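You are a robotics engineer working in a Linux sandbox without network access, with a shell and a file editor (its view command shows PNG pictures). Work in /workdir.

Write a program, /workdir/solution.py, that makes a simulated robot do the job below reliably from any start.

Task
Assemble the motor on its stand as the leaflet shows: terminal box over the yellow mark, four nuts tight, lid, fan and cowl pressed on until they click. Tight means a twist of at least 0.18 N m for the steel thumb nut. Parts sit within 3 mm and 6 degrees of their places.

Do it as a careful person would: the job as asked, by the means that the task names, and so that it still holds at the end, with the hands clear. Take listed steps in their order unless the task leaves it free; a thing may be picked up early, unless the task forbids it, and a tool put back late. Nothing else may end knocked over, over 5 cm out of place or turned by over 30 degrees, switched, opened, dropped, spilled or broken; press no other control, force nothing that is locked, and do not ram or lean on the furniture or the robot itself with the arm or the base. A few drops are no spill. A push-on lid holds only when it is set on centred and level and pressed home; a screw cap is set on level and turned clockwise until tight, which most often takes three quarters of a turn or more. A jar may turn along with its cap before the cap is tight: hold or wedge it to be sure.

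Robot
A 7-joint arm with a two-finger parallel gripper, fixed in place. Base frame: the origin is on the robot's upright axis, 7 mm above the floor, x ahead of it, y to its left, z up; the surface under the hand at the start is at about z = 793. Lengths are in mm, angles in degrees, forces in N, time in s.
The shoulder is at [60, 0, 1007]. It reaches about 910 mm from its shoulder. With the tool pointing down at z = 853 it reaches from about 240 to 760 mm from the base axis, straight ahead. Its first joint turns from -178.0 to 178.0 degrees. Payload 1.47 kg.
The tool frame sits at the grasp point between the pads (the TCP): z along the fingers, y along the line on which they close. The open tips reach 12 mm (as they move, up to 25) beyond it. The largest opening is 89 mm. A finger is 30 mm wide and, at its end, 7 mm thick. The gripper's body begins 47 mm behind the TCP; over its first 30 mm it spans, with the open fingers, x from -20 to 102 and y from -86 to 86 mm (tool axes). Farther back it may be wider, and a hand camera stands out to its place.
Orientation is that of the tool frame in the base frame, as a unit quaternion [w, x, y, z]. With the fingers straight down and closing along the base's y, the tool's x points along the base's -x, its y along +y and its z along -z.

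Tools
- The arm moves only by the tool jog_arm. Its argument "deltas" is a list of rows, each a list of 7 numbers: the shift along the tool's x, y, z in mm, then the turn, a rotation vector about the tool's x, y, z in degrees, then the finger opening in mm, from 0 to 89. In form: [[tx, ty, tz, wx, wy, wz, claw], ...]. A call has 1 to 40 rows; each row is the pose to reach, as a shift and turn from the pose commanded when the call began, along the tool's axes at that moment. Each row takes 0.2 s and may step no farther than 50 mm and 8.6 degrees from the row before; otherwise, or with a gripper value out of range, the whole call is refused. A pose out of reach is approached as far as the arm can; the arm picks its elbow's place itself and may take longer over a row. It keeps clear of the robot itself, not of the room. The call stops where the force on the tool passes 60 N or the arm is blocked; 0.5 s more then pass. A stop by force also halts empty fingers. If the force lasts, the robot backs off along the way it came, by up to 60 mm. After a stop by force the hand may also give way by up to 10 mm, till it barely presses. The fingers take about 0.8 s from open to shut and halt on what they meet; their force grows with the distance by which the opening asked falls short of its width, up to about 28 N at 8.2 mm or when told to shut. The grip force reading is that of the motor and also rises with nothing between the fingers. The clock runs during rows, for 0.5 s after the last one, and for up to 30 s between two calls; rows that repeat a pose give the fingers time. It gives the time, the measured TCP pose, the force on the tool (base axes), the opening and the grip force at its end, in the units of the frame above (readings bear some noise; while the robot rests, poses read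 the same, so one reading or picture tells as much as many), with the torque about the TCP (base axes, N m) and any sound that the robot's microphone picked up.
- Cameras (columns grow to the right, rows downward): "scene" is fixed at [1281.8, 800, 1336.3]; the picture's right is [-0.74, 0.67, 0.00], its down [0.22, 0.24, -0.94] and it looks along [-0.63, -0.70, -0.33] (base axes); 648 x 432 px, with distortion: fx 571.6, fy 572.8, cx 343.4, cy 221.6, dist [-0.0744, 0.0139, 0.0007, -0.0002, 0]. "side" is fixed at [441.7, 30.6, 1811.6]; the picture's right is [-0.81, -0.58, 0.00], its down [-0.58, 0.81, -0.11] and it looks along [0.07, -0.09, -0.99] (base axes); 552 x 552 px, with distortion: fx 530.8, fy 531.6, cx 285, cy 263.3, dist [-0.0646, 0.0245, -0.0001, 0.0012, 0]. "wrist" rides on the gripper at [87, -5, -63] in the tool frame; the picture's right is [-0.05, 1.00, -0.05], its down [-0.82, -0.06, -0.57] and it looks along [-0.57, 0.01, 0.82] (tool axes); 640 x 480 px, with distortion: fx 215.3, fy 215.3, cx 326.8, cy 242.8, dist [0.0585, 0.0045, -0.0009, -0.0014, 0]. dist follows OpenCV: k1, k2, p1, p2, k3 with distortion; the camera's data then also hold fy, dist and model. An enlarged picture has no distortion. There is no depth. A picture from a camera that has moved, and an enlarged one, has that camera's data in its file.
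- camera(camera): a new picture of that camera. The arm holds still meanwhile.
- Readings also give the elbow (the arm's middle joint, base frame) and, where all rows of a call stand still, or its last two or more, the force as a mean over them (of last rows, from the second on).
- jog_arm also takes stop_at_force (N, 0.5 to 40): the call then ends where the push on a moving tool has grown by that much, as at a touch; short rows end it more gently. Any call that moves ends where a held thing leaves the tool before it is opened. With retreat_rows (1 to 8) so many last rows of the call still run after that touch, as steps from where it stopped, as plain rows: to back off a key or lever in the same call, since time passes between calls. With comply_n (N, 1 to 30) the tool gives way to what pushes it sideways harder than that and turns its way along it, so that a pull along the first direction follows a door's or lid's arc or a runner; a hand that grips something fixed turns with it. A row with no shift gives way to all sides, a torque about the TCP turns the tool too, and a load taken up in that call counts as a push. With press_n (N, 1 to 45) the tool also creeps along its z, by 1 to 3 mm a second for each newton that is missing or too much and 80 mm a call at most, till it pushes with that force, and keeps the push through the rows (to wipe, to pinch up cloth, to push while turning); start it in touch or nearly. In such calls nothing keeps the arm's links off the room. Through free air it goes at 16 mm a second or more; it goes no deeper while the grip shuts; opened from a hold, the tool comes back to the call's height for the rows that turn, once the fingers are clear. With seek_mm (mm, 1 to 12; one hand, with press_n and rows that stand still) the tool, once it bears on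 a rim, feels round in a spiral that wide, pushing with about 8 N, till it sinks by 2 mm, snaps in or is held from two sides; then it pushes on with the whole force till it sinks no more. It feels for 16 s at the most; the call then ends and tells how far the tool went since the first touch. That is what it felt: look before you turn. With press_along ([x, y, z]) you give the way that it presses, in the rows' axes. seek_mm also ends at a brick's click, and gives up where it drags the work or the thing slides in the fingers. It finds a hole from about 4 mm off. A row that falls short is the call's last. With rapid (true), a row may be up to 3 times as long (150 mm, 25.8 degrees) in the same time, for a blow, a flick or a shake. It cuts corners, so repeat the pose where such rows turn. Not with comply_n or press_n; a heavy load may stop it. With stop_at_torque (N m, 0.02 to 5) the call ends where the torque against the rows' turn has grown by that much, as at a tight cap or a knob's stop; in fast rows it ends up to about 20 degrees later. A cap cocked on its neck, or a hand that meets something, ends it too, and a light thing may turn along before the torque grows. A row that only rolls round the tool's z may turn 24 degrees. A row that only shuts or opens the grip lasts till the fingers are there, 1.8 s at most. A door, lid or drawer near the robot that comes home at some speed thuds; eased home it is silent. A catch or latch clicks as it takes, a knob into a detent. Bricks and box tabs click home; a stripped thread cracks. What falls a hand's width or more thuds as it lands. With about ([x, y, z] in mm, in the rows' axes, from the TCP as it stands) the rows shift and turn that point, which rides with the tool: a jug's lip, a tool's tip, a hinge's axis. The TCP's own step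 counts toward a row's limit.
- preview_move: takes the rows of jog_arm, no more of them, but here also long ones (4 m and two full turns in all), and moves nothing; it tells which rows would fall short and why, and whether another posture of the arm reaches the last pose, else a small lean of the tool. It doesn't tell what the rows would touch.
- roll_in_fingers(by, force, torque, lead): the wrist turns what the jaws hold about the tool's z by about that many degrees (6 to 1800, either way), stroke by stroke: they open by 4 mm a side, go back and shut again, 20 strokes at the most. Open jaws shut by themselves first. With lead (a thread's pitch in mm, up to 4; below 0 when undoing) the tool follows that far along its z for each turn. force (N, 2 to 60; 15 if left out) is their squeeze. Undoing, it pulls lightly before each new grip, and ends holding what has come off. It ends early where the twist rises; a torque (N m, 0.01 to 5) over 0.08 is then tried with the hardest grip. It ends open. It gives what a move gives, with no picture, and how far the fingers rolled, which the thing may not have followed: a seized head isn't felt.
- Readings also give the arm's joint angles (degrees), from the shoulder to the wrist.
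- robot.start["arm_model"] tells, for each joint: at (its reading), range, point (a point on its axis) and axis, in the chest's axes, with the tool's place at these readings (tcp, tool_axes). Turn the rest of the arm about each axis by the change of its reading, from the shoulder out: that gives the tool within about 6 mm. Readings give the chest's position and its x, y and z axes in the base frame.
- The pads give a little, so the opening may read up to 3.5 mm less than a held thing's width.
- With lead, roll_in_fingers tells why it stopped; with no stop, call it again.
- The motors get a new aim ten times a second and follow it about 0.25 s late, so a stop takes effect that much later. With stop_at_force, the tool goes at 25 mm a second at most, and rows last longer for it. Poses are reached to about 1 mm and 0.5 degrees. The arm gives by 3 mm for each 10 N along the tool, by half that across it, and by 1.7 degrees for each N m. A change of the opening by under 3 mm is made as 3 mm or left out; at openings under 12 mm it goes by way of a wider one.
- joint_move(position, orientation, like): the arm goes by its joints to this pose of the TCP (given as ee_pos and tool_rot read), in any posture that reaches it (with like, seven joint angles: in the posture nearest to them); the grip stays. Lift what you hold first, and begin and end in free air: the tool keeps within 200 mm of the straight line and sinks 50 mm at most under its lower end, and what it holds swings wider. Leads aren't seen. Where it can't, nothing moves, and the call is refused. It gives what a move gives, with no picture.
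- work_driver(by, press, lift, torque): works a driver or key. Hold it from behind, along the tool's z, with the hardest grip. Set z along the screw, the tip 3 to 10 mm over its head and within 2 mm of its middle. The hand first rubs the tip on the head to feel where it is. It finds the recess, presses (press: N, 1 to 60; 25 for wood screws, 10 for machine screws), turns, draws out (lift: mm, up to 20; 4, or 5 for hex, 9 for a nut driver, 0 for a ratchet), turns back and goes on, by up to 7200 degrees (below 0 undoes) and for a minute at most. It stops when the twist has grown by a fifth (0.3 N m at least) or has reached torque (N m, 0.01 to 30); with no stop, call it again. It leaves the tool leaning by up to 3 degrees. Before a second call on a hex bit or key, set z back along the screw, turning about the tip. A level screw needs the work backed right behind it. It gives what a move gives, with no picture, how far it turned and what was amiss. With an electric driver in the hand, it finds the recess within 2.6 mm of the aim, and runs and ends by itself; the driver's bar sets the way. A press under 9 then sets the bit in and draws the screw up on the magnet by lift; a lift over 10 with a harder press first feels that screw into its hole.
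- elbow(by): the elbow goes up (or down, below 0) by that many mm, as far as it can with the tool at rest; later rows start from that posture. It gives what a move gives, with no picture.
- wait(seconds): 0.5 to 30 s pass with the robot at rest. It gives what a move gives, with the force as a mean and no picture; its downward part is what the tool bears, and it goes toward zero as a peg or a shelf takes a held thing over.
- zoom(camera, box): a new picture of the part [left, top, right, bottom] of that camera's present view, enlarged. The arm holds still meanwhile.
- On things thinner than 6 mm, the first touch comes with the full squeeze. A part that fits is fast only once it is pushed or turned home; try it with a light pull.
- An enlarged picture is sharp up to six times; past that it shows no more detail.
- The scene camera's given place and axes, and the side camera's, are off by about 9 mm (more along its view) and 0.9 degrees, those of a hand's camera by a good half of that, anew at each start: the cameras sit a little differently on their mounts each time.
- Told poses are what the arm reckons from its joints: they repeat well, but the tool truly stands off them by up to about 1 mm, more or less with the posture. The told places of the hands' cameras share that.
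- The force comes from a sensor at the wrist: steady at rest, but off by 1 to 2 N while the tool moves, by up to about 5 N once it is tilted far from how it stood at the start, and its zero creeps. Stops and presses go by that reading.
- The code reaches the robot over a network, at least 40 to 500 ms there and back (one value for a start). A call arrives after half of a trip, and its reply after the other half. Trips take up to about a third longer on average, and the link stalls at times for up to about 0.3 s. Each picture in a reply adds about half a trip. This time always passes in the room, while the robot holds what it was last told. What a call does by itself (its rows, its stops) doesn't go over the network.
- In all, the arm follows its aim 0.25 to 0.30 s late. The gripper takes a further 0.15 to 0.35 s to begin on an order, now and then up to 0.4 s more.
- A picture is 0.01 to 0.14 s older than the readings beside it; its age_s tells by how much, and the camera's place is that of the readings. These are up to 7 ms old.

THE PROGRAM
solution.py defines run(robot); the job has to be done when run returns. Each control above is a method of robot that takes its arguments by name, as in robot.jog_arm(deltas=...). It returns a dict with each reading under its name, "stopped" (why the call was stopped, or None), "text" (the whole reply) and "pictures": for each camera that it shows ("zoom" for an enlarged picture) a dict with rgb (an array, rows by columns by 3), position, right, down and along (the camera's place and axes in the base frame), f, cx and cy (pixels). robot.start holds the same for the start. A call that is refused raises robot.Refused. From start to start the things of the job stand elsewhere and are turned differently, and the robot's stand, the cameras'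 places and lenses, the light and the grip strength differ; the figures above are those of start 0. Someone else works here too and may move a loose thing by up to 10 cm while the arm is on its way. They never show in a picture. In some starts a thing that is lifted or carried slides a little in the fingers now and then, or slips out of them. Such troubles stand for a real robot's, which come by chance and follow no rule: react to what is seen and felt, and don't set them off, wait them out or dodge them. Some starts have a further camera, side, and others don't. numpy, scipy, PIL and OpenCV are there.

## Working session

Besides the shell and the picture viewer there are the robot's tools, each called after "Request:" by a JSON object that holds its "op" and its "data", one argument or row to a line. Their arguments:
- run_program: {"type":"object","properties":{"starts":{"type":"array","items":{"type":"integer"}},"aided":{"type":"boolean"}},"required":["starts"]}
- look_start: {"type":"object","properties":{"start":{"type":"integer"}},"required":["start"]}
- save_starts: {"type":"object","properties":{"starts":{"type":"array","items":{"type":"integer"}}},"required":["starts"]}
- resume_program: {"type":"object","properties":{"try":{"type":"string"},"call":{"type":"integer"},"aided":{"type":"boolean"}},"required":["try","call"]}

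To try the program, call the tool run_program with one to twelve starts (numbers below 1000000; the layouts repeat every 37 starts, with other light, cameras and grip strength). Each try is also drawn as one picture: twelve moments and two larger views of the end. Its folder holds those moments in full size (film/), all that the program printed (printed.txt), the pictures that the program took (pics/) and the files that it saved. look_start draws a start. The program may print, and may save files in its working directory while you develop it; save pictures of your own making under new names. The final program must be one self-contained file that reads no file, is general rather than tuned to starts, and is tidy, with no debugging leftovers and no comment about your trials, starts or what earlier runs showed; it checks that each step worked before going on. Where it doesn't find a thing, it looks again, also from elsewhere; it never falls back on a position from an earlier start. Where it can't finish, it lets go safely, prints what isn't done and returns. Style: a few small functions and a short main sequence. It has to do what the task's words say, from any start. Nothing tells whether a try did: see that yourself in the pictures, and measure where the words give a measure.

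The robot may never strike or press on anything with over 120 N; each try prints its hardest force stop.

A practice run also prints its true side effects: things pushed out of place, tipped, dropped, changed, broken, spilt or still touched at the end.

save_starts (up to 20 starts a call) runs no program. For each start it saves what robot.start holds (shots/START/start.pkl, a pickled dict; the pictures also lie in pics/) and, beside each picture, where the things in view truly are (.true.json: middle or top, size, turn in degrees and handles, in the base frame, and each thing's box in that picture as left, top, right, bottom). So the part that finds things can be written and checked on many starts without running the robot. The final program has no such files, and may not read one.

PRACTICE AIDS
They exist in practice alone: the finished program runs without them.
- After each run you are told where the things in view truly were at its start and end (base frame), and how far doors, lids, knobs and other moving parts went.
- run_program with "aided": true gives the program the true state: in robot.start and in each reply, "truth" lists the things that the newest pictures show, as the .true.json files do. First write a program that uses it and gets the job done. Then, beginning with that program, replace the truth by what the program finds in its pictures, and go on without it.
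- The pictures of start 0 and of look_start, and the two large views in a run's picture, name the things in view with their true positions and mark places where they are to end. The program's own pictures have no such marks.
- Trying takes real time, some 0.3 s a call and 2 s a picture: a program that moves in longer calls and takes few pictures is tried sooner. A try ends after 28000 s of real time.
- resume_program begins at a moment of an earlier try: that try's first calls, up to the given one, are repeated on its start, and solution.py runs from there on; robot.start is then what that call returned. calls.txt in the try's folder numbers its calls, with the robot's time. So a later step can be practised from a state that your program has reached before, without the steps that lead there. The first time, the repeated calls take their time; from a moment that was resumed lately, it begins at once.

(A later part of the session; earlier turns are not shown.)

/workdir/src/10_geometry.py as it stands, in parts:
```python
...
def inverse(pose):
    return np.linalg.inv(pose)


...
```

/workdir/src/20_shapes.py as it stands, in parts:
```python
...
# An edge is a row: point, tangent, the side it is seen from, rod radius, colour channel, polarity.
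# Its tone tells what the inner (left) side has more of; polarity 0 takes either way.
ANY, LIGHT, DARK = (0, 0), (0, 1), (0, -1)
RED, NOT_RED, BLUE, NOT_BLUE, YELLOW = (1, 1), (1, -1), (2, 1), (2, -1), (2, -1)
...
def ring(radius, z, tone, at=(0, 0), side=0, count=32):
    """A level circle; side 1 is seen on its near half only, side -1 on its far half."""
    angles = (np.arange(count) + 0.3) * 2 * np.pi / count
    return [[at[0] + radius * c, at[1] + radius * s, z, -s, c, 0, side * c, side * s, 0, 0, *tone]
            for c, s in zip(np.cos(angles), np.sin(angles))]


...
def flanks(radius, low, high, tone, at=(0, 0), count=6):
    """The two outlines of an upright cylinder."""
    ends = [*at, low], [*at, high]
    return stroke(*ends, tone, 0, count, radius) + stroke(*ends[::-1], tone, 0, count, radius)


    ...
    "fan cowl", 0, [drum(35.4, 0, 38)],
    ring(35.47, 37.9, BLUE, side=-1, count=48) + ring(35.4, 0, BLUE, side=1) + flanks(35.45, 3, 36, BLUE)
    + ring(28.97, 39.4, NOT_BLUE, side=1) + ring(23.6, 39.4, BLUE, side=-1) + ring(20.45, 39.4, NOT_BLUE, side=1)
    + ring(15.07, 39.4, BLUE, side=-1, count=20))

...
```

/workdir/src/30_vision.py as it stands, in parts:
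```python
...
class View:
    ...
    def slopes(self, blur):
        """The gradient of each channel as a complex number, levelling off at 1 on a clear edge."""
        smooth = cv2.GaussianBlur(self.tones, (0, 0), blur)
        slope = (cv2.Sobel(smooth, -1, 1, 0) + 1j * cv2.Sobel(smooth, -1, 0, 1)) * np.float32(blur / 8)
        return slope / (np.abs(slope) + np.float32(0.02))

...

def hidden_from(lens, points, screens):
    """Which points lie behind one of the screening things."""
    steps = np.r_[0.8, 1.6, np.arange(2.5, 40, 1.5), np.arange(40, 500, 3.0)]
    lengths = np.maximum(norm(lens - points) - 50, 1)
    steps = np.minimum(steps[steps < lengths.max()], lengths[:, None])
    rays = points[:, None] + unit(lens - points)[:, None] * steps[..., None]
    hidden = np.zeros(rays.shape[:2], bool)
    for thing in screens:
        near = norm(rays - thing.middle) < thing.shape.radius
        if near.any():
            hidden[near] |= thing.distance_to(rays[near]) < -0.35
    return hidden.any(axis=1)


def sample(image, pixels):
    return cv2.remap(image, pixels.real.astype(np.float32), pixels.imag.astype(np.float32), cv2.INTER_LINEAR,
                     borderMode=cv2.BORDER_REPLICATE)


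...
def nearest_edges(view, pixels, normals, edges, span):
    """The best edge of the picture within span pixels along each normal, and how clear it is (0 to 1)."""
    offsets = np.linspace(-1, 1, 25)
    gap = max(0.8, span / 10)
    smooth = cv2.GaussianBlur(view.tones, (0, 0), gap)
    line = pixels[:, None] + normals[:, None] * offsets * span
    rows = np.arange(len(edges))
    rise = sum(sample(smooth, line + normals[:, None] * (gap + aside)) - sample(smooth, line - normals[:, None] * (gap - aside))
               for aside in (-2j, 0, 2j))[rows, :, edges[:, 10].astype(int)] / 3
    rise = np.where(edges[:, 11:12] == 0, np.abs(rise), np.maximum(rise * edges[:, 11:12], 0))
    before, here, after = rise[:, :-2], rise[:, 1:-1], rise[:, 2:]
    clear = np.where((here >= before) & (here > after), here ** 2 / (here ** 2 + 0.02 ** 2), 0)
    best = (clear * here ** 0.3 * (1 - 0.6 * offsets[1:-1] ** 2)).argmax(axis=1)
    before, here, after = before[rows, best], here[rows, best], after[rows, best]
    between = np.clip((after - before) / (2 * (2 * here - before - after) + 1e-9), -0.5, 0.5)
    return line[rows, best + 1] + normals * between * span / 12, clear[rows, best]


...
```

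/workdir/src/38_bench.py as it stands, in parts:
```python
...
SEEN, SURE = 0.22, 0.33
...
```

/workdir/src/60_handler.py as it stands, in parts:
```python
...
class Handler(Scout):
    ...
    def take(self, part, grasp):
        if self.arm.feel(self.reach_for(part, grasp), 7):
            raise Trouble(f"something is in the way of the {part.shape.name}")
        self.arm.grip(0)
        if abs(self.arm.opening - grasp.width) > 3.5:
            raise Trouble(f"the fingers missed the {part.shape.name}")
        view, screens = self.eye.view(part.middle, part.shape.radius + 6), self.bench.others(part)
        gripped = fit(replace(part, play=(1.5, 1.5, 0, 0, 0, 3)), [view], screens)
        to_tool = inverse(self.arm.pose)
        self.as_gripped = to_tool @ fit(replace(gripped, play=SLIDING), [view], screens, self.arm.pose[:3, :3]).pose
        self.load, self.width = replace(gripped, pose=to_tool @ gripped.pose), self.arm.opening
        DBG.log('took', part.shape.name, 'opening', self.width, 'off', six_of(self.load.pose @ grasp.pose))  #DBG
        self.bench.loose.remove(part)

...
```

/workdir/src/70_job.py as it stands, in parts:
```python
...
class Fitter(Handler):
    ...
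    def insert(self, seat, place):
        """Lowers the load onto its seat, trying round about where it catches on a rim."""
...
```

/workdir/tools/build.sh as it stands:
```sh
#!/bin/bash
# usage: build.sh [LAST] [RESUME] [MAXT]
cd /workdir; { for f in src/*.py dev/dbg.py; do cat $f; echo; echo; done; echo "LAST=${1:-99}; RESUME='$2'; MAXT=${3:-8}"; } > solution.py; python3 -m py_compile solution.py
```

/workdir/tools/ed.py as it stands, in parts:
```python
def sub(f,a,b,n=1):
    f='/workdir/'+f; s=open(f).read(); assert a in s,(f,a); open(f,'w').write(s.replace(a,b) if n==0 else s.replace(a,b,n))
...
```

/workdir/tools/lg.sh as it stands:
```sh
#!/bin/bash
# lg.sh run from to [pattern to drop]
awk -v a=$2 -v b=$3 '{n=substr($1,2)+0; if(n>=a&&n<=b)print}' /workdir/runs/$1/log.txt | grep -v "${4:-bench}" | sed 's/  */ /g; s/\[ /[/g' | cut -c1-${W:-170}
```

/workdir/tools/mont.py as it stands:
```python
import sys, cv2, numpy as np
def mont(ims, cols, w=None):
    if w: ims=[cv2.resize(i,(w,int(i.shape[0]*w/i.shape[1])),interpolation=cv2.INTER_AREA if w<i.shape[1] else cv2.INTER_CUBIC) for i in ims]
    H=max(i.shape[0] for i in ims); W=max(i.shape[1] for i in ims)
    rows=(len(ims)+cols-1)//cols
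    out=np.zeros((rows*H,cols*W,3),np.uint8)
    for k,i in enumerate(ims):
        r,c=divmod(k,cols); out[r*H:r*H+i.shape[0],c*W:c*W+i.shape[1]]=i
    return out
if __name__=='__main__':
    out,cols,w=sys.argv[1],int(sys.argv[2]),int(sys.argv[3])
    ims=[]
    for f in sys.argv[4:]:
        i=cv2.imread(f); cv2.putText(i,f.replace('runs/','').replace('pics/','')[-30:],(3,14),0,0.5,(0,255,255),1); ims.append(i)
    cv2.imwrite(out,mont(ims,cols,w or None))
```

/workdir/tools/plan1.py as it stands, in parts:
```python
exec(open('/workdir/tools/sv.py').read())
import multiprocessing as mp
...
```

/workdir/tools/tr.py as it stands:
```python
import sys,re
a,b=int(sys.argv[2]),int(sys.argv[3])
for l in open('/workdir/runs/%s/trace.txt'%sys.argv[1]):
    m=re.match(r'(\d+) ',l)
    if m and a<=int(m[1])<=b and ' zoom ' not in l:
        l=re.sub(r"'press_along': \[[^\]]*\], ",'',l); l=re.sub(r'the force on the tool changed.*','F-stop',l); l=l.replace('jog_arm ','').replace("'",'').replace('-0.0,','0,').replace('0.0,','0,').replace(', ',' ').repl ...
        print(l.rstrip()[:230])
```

```bash
cd /workdir && W=200 tools/lg.sh 032_start26 0 400 'xxx' | head -70; python3 tools/tr.py 032_start26 20 34 | cut -c1-190; rm -f tmp/a.jpg; python3 tools/mont.py tmp/a.jpg 3 420 runs/032_start26/fit/*_c4[03].jpg $(ls runs/032_start26/fit/* | tail -3)
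```

```text
[1] STEP 14 install ['cooling fan'] sim 0 real 644
[4] bench leaflet 0.87 holder 0.65 cowl 0.61 fan 0.64 missing []
[4] sits? cooling fan [-266.17 30.46 -144.61] tilt 0.0 yaw 0.0 score 0.64
[4] PLAN seat on end shield cooling fan w 18 tilt 0 cost 0.3 r297 att [-0. 0. -6.] bend 38 -> r544 att [-0. 0. -22.] bend 68
[6] fit001 cooling fan [252.23 225.91 794.32] yaw -16.4 tilt 0.0 score 0.54 see
[10] fit002 cooling fan [251.97 225.7 794.32] yaw -16.4 tilt 0.0 score 0.49 take
[10] fit003 cooling fan [251.6 225.47 794.45] yaw -16.6 tilt 1.7 score 0.51 take
[10] took cooling fan opening 17.6 off [-0.94 -0.07 -0.63 0.15 -0.06 -0.04]
[13] fit004 cooling fan [296.62 491.76 990.21] yaw -18.5 tilt 1.5 score 0.52 check_load
[13] slid 0.31 [0.78 1.26 1.3 0.21 -0.04 -0.73] opening 17.6
[14] fit005 end shield [295.65 490.1 915.76] yaw 87.4 tilt 0.0 score 0.12 see
[14] base moved [-0.76 -0.24 0. 0. 0. -0.03]
[16] gap 0.3 [-0.7 -1.7 5. ] [0.12 0.04]
[19] fit006 cooling fan [296.3 491.18 939.84] yaw -17.6 tilt 0.4 score 0.69 see
[19] sits? cooling fan [0.35 -0.84 0.88] tilt 0.4 yaw 0.0 score 0.69
[19] sits? cooling fan [0.35 -0.84 0.88] tilt 0.4 yaw 0.0 score 0.69
[23] fit007 cooling fan [296.18 490.76 938.99] yaw -17.6 tilt 0.0 score 0.67 see
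[30] ! jog_arm {'heard': 'snap'}
[30] pressed [-0.73 -0.8 35.13] [-0.7 -0.6 -1.3] snap
[32] STEP 15 install ['fan cowl'] sim 1277 real 720
[34] bench leaflet 0.87 holder 0.65 cowl 0.63 missing []
[34] sits? fan cowl [-52.04 -221.29 -134.62] tilt 0.0 yaw 0.0 score 0.63
[34] PLAN seat on end shield fan cowl w 70.8 tilt 0 cost 0.0 r624 att [-0. -0. 2.] bend 56 -> r544 att [-0. -0. 23.] bend 66
[36] fit008 fan cowl [513.16 428.74 794.41] yaw 0.0 tilt 0.0 score 0.54 see
[40] fit009 fan cowl [515.55 430.35 794.41] yaw 0.0 tilt 0.0 score 0.16 take
[40] fit010 fan cowl [512.18 427.06 791.33] yaw 0.0 tilt 1.2 score 0.24 take
[40] took fan cowl opening 70.4 off [3.11 0.49 0.14 0.06 0.15 -0.12]
[43] fit011 fan cowl [294.1 486.4 973.91] yaw 42.7 tilt 1.1 score 0.31 check_load
[43] slid 2.37 [0.21 0.71 2.69 0.1 -0.13 0.03] opening 70.4
[43] TROUBLE step 15 call 43: the fan cowl has slipped <install put_on insert line_up check_load> 
[48] STEP 15 install ['fan cowl'] sim 1314 real 752
[50] bench leaflet 0.87 holder 0.65 cowl 0.68 missing []
[54] fit012 fan cowl [235.63 308.61 794.77] yaw 30.5 tilt 0.4 score 0.60 revisit
[54] sits? fan cowl [-184.72 51.72 -134.29] tilt 0.4 yaw 0.0 score 0.60
[54] PLAN seat on end shield fan cowl w 70.8 tilt 0 cost 0.1 r354 att [0. -0. 15.] bend 37 -> r544 att [-0. -0. 23.] bend 66
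[56] fit013 fan cowl [234.78 308.48 794.8 ] yaw 30.4 tilt 0.4 score 0.53 see
[60] fit014 fan cowl [235.13 308.51 794.8 ] yaw 30.3 tilt 0.4 score 0.41 take
[60] fit015 fan cowl [235.14 308.35 794.69] yaw 30.3 tilt 0.3 score 0.41 take
[60] took fan cowl opening 70.4 off [0.08 -0.24 -0.25 -0.03 -0.09 0.14]
[63] fit016 fan cowl [295.01 490.94 974.09] yaw 42.5 tilt 0.9 score 0.33 check_load
[63] slid 0.41 [-0.24 -0.24 0.4 -0.58 0.55 0.02] opening 70.4
[64] fit017 end shield [295.66 490.11 915.76] yaw 87.5 tilt 0.0 score 0.05 see
[64] base moved [-0.75 -0.25 0. 0. 0. 0.01]
[66] gap 1.2 [-0.5 0. 0.9] [0.33 -0.54]
[69] fit018 fan cowl [296.08 490.57 929.92] yaw 42.5 tilt 0.6 score 0.49 see
[69] sits? fan cowl [-0.27 -0.64 0.86] tilt 0.6 yaw 0.0 score 0.49
[69] sits? fan cowl [-0.27 -0.64 0.86] tilt 0.6 yaw 0.0 score 0.49
[71] fit019 fan cowl [295.86 490. 929.1 ] yaw 42.5 tilt 0.0 score 0.50 see
[78] ! jog_arm {'heard': 'snap'}
[78] pressed [-0.72 -1.53 35.58] [-0.4 -0.2 -1.4] snap
[81] END
20 {n: 3 d: [0.1 0.1 -65.5 0 0 0 0.0]} -> 1255.9 [296.5 491.8 1094.3] F [-0.4 0.2 -0.1] [-0.02 -0.02 0.02] o 0.0 19.8 [37 17 34 78 -9 88 28] {}
21 joint_move {position: [296.2758846264512 491.66346903050123 1094.4132524825104] orientation: [0.000495166836038025 0.9321822339079503 0.36198763333489475 0.0009954440162535006] like: [64.
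22 {n: 7 d: [-1.7 -0.3 57.6 -0.1 -0.1 -15.0 0.0]} -> 1259.4 [295.0 490.9 1036.5] F [-0.56 0.26 0.09] [-0.03 -0.04 0.02] o 0.0 19.1 [59 13 6 89 -2 78 8] {}
24 {n: 2 d: [0.4 0.8 -0.2 0.1 0 0.1 0.0]} -> 1260.7 [296.3 491.1 1036.5] F [-0.6 0.4 0.3] [-0.05 -0.05 0.02] o 0.0 19.8 [59 13 6 89 -2 78 8] {}
25 {force: 4 n: 28 d: [-0.1 -0.1 55.8 0.1 0 0 0.0]} -> 1266.8 [296.4 490.8 987.8] F [-0.5 -0.3 0.6] [0 -0.02 0.02] o 0.0 19.8 [59 14 6 96 -2 70 8] {stopped in row 28: "F-stop
26 {n: 4 d: [-1.5 0.2 5.9 0 0 0 0.0]} -> 1268.3 [295.7 490.3 987.6] F [-0.11 -0.13 7.57] [-0.06 0.04 0.02] o 0.0 17.8 [58 13 6 97 -2 69 8] {}
27 {n: 4 d: [-0.8 0.6 5.8 0 -0.4 0 0.0]} -> 1269.7 [295.9 490.3 987.5] F [-0.89 -0.25 15.47] [-0.13 0.01 0.02] o 0.0 17.8 [58 13 7 97 -2 69 8] {}
28 {n: 4 d: [-1.0 0.1 5.9 -0.1 -0.5 0 0.0]} -> 1271.1 [296.0 490.5 987.4] F [-1.17 -0.64 21.65] [-0.09 0 0.02] o 0.0 17.9 [58 13 7 97 -2 69 8] {}
29 {n: 4 d: [-1.2 0 6.0 0.2 -0.6 0 0.0]} -> 1272.6 [296.2 490.9 987.3] F [-0.8 -1.12 29.29] [-0.06 0 0.02] o 0.0 18.1 [58 14 7 96 -2 70 8] {}
30 {n: 4 d: [-1.6 0.4 6.1 0.1 -0.1 0.2 0.0]} -> 1274.0 [295.7 490.2 986.5] F [-1.23 -1.1 35.73] [-0.11 -0.03 0.02] o 0.0 17.1 [58 14 7 97 -2 69 8] {heard: snap}
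31 {n: 6 d: [4.8 -1.5 -28.5 0.1 1.6 -0.2 0.0]} -> 1275.8 [295.2 490 986.6] F [-0.4 0 0.7] [-0.01 -0.03 0.02] o 0.0 19.7 [58 13 7 97 -2 69 8] {}
32 {n: 5 d: [0 0 -55.0 0 0 0 0.0]} -> 1277.4 [295.1 489.6 1041.5] F [-0.1 -0.1 0.0] [0.02 0.03 0.02] o 0.0 19.5 [58 13 7 89 -2 78 8] {}
33 {n: 9 d: [12.4 207.0 8.1 -2.0 14.8 14.0 89.0]} -> 1280.9 [476.8 388.7 1032.7] F [-0.23 0.13 -0.15] [0.01 -0.07 0.0] o 88.8 0.0 [44 6 -1 104 0 55 -1] {}
```

View /workdir/tmp/a.jpg

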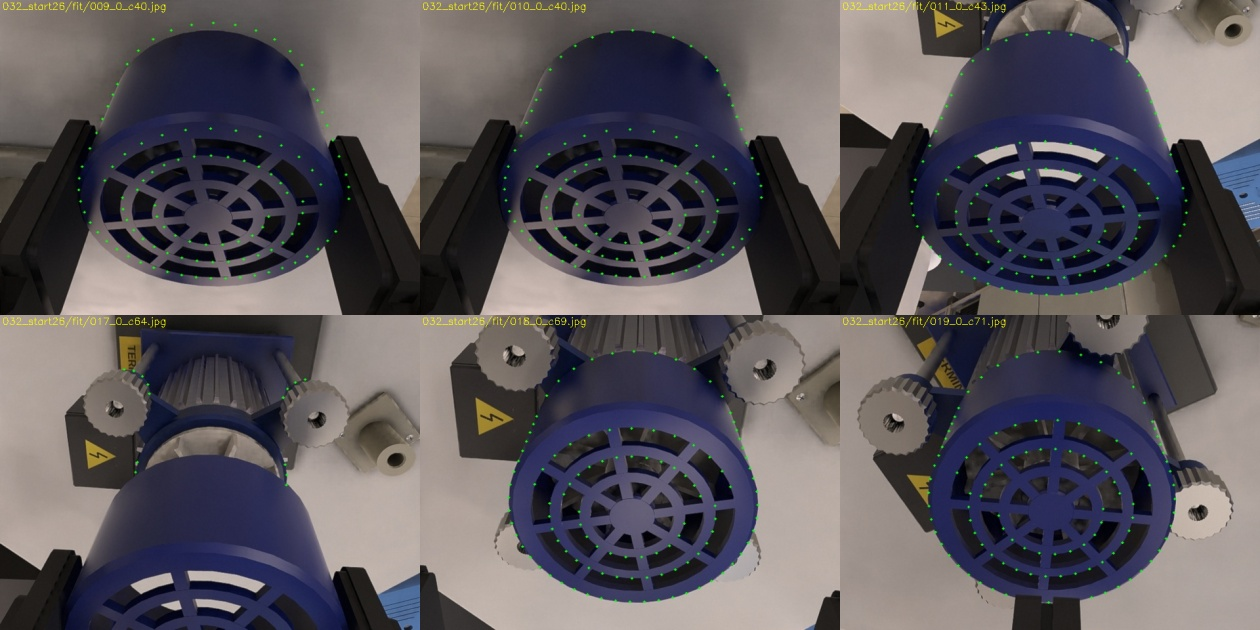

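```bash
cd /workdir && cat > tmp/e.py <<'EOF'
import sys; sys.path.insert(0,'/workdir/tools')
from ed import *
sub('src/20_shapes.py',"""    ring(35.47, 37.9, BLUE, side=-1, count=48) + ring(35.4, 0, BLUE, side=1) + flanks(35.45, 3, 36, BLUE)
    + ring(28.97, 39.4, NOT_BLUE, side=1) + ring(23.6, 39.4, BLUE, side=-1) + ring(20.45, 39.4, NOT_BLUE, side=1)
    + ring(15.07, 39.4, BLUE, side=-1, count=20))""","""    ring(35.47, 37.9, GLOSSY, side=-1, count=48) + ring(35.4, 0, BLUE, side=1) + flanks(35.45, 3, 36, BLUE)
    + ring(28.97, 39.4, GLOSSY, side=1) + ring(23.6, 39.4, GLOSSY, side=-1) + ring(20.45, 39.4, GLOSSY, side=1)
    + ring(15.07, 39.4, GLOSSY, side=-1, count=20))""")
sub('src/20_shapes.py',"ANY, LIGHT, DARK = (0, 0), (0, 1), (0, -1)","ANY, LIGHT, DARK, GLOSSY = (0, 0), (0, 1), (0, -1), (3, 0)")
sub('src/20_shapes.py',"polarity 0 takes either way.","polarity 0 takes either way, channel 3 any colour.")
sub('src/30_vision.py',"""        slope = (cv2.Sobel(smooth, -1, 1, 0) + 1j * cv2.Sobel(smooth, -1, 0, 1)) * np.float32(blur / 8)
""","""        slope = with_strongest(cv2.Sobel(smooth, -1, 1, 0) + 1j * cv2.Sobel(smooth, -1, 0, 1)) * np.float32(blur / 8)
""")
sub('src/30_vision.py',"""    rise = sum(sample(smooth, line + normals[:, None] * (gap + aside)) - sample(smooth, line - normals[:, None] * (gap - aside))
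               for aside in (-2j, 0, 2j))[rows, :, edges[:, 10].astype(int)] / 3
""","""    rise = sum(way * sample(smooth, line + normals[:, None] * (way * gap + aside))
               for way, aside in product((1, -1), (-2j, 0, 2j)))
    rise = with_strongest(rise)[rows, :, edges[:, 10].astype(int)] / 3
""")
sub('src/30_vision.py',"""def hidden_from(""","""def with_strongest(channels):
    strongest = np.take_along_axis(channels, np.abs(channels).argmax(axis=-1)[..., None], axis=-1)
    return np.concatenate([channels, strongest], axis=-1)


def hidden_from(""")
sub('src/60_handler.py',"""        to_tool = inverse(self.arm.pose)
""","""        gripped, to_tool = gripped if gripped.score > SEEN else part, inverse(self.arm.pose)
""")
EOF
python3 tmp/e.py; tools/build.sh 99 '' 7; cat tools/lib.py; cat tools/det2.py tools/plan1.py
```

```text
import glob,json,sys,os
_src=''
for f in sorted(glob.glob('/workdir/src/*.py'))+['/workdir/dev/dbg.py']:
    exec(compile(open(f).read(),f,'exec'),globals())
sys.path.insert(0,'/workdir/tools')
from truth import truth,start
from mont import mont
def loadpic(p):
    d=json.load(open(p[:-4]+'.json')); d=dict(d); d['rgb']=cv2.imread(p)[...,::-1].copy(); return d
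DBG.out='/workdir/tmp'
exec(open('/workdir/tools/sv.py').read())
DBG.quiet=1
import multiprocessing as mp
cv2.setNumThreads(1)
INV={v:k for k,v in NAMES.items()}; INV[LEAFLET]='leaflet'; INV[HOLDER]='holder'
def err(t,T):
    mid=carry(t.pose,t.shape.middle+([0,-16.8,0] if t.shape is STATOR else [0,154,0] if t.shape is LEAFLET else np.zeros(3)))
    return min([norm((mid-o['centre'])[:2]) for o in T if o['name']==INV[t.shape]] or [-1])
def job(s):
    d=load(s); b=Bench(Thing(STAND,d['S'])); out='%2d '%s; t0=time.time(); T=d['T']+d['truth']+d['last']
    for sh in KIT:
        for rests,play in RESTS.get(sh,[([np.eye(4)],ON_TABLE)]):
            if b.missing(sh): b.find(sh,rests,play,d['SV'])
        if sh is ROTOR and not b.missing(sh): b.loose[-1]=right_way_round(b.loose[-1],d['SV'],b.others(b.loose[-1]))
        mine=[t for t in b.loose if t.shape is sh]; fp=max([t.score for t in DBG.found if b.has_room(t)]+[0])
        out+='%s %.2f/%.2f e%.0f%s| '%(sh.name.split()[-1][:4],min([t.score for t in mine] or [0]),fp,max([err(t,T) for t in mine] or [0]),' MISS' if b.missing(sh) else '')
    pickle.dump([(t.shape.name,t.pose) for t in b.others()],open('/workdir/tmp/bench%d.pkl'%s,'wb'))
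    return out+'%.0fs'%(time.time()-t0)
if __name__=='__main__':
    for o in mp.Pool(2).imap(job,[int(a) for a in sys.argv[1:]] or sorted(SV)): print(o,flush=True)
exec(open('/workdir/tools/sv.py').read())
import multiprocessing as mp
SH={s.name:s for s in [*KIT,STAND]}
def job(s):
    B=[Thing(SH[n],P) for n,P in pickle.load(open('/workdir/tmp/bench%d.pkl'%s,'rb'))]
    f=Fitter.__new__(Fitter); b=f.bench=Bench(B[0]); b.loose=B[1:]; b.used=[t.middle[:2] for t in B]; out='%2d '%s; t0=time.time()
    if any(b.missing(x) for x in KIT): return out+'incomplete'
    r=b.all_of(ROTOR)[0]
    for seat in [IN_HOLDER]*int(abs(r.pose[2,2])>.15)+BODY[:4]+[IN_HOLDER]+BODY[4:]+NUT_SEATS+COVERS:
        p=[t for t in b.loose if t.shape is seat.shape][0]; out+=p.shape.name.split()[-1][:3]+' '
        c=f.plan_for(p,seat)
        if not c:
            c=plan(b,p,GRASPS[p.shape],b.free_places(p))
            if not c: out+='STUCK '
            else: out+='(%d)'%c[0].tilt; p.pose=c[1]; c=f.plan_for(p,seat)
        out+='%d/%.0f '%(c[0].tilt,DBG.cost) if c else 'NONE '
        p.pose=f.pose_of(seat)
        if p.shape in THUMBS and not plan(b,p,THUMBS[p.shape],[p.pose]): out+='NOPRESS '
        if seat is not IN_HOLDER: b.loose.remove(p); b.motor.append(p)
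        if p.shape is NUT:
            p.pose=shift(z=-5)@p.pose
            if not plan(b,p,[g for g in GRASPS[NUT] if g.tilt in STEEP],[p.pose],STROKES): out+='NOTIGHT '
    return out+'%.0fs'%(time.time()-t0)
if __name__=='__main__':
    for o in mp.Pool(2).imap(job,[int(a) for a in sys.argv[1:]] or sorted(SV)): print(o,flush=True)
```

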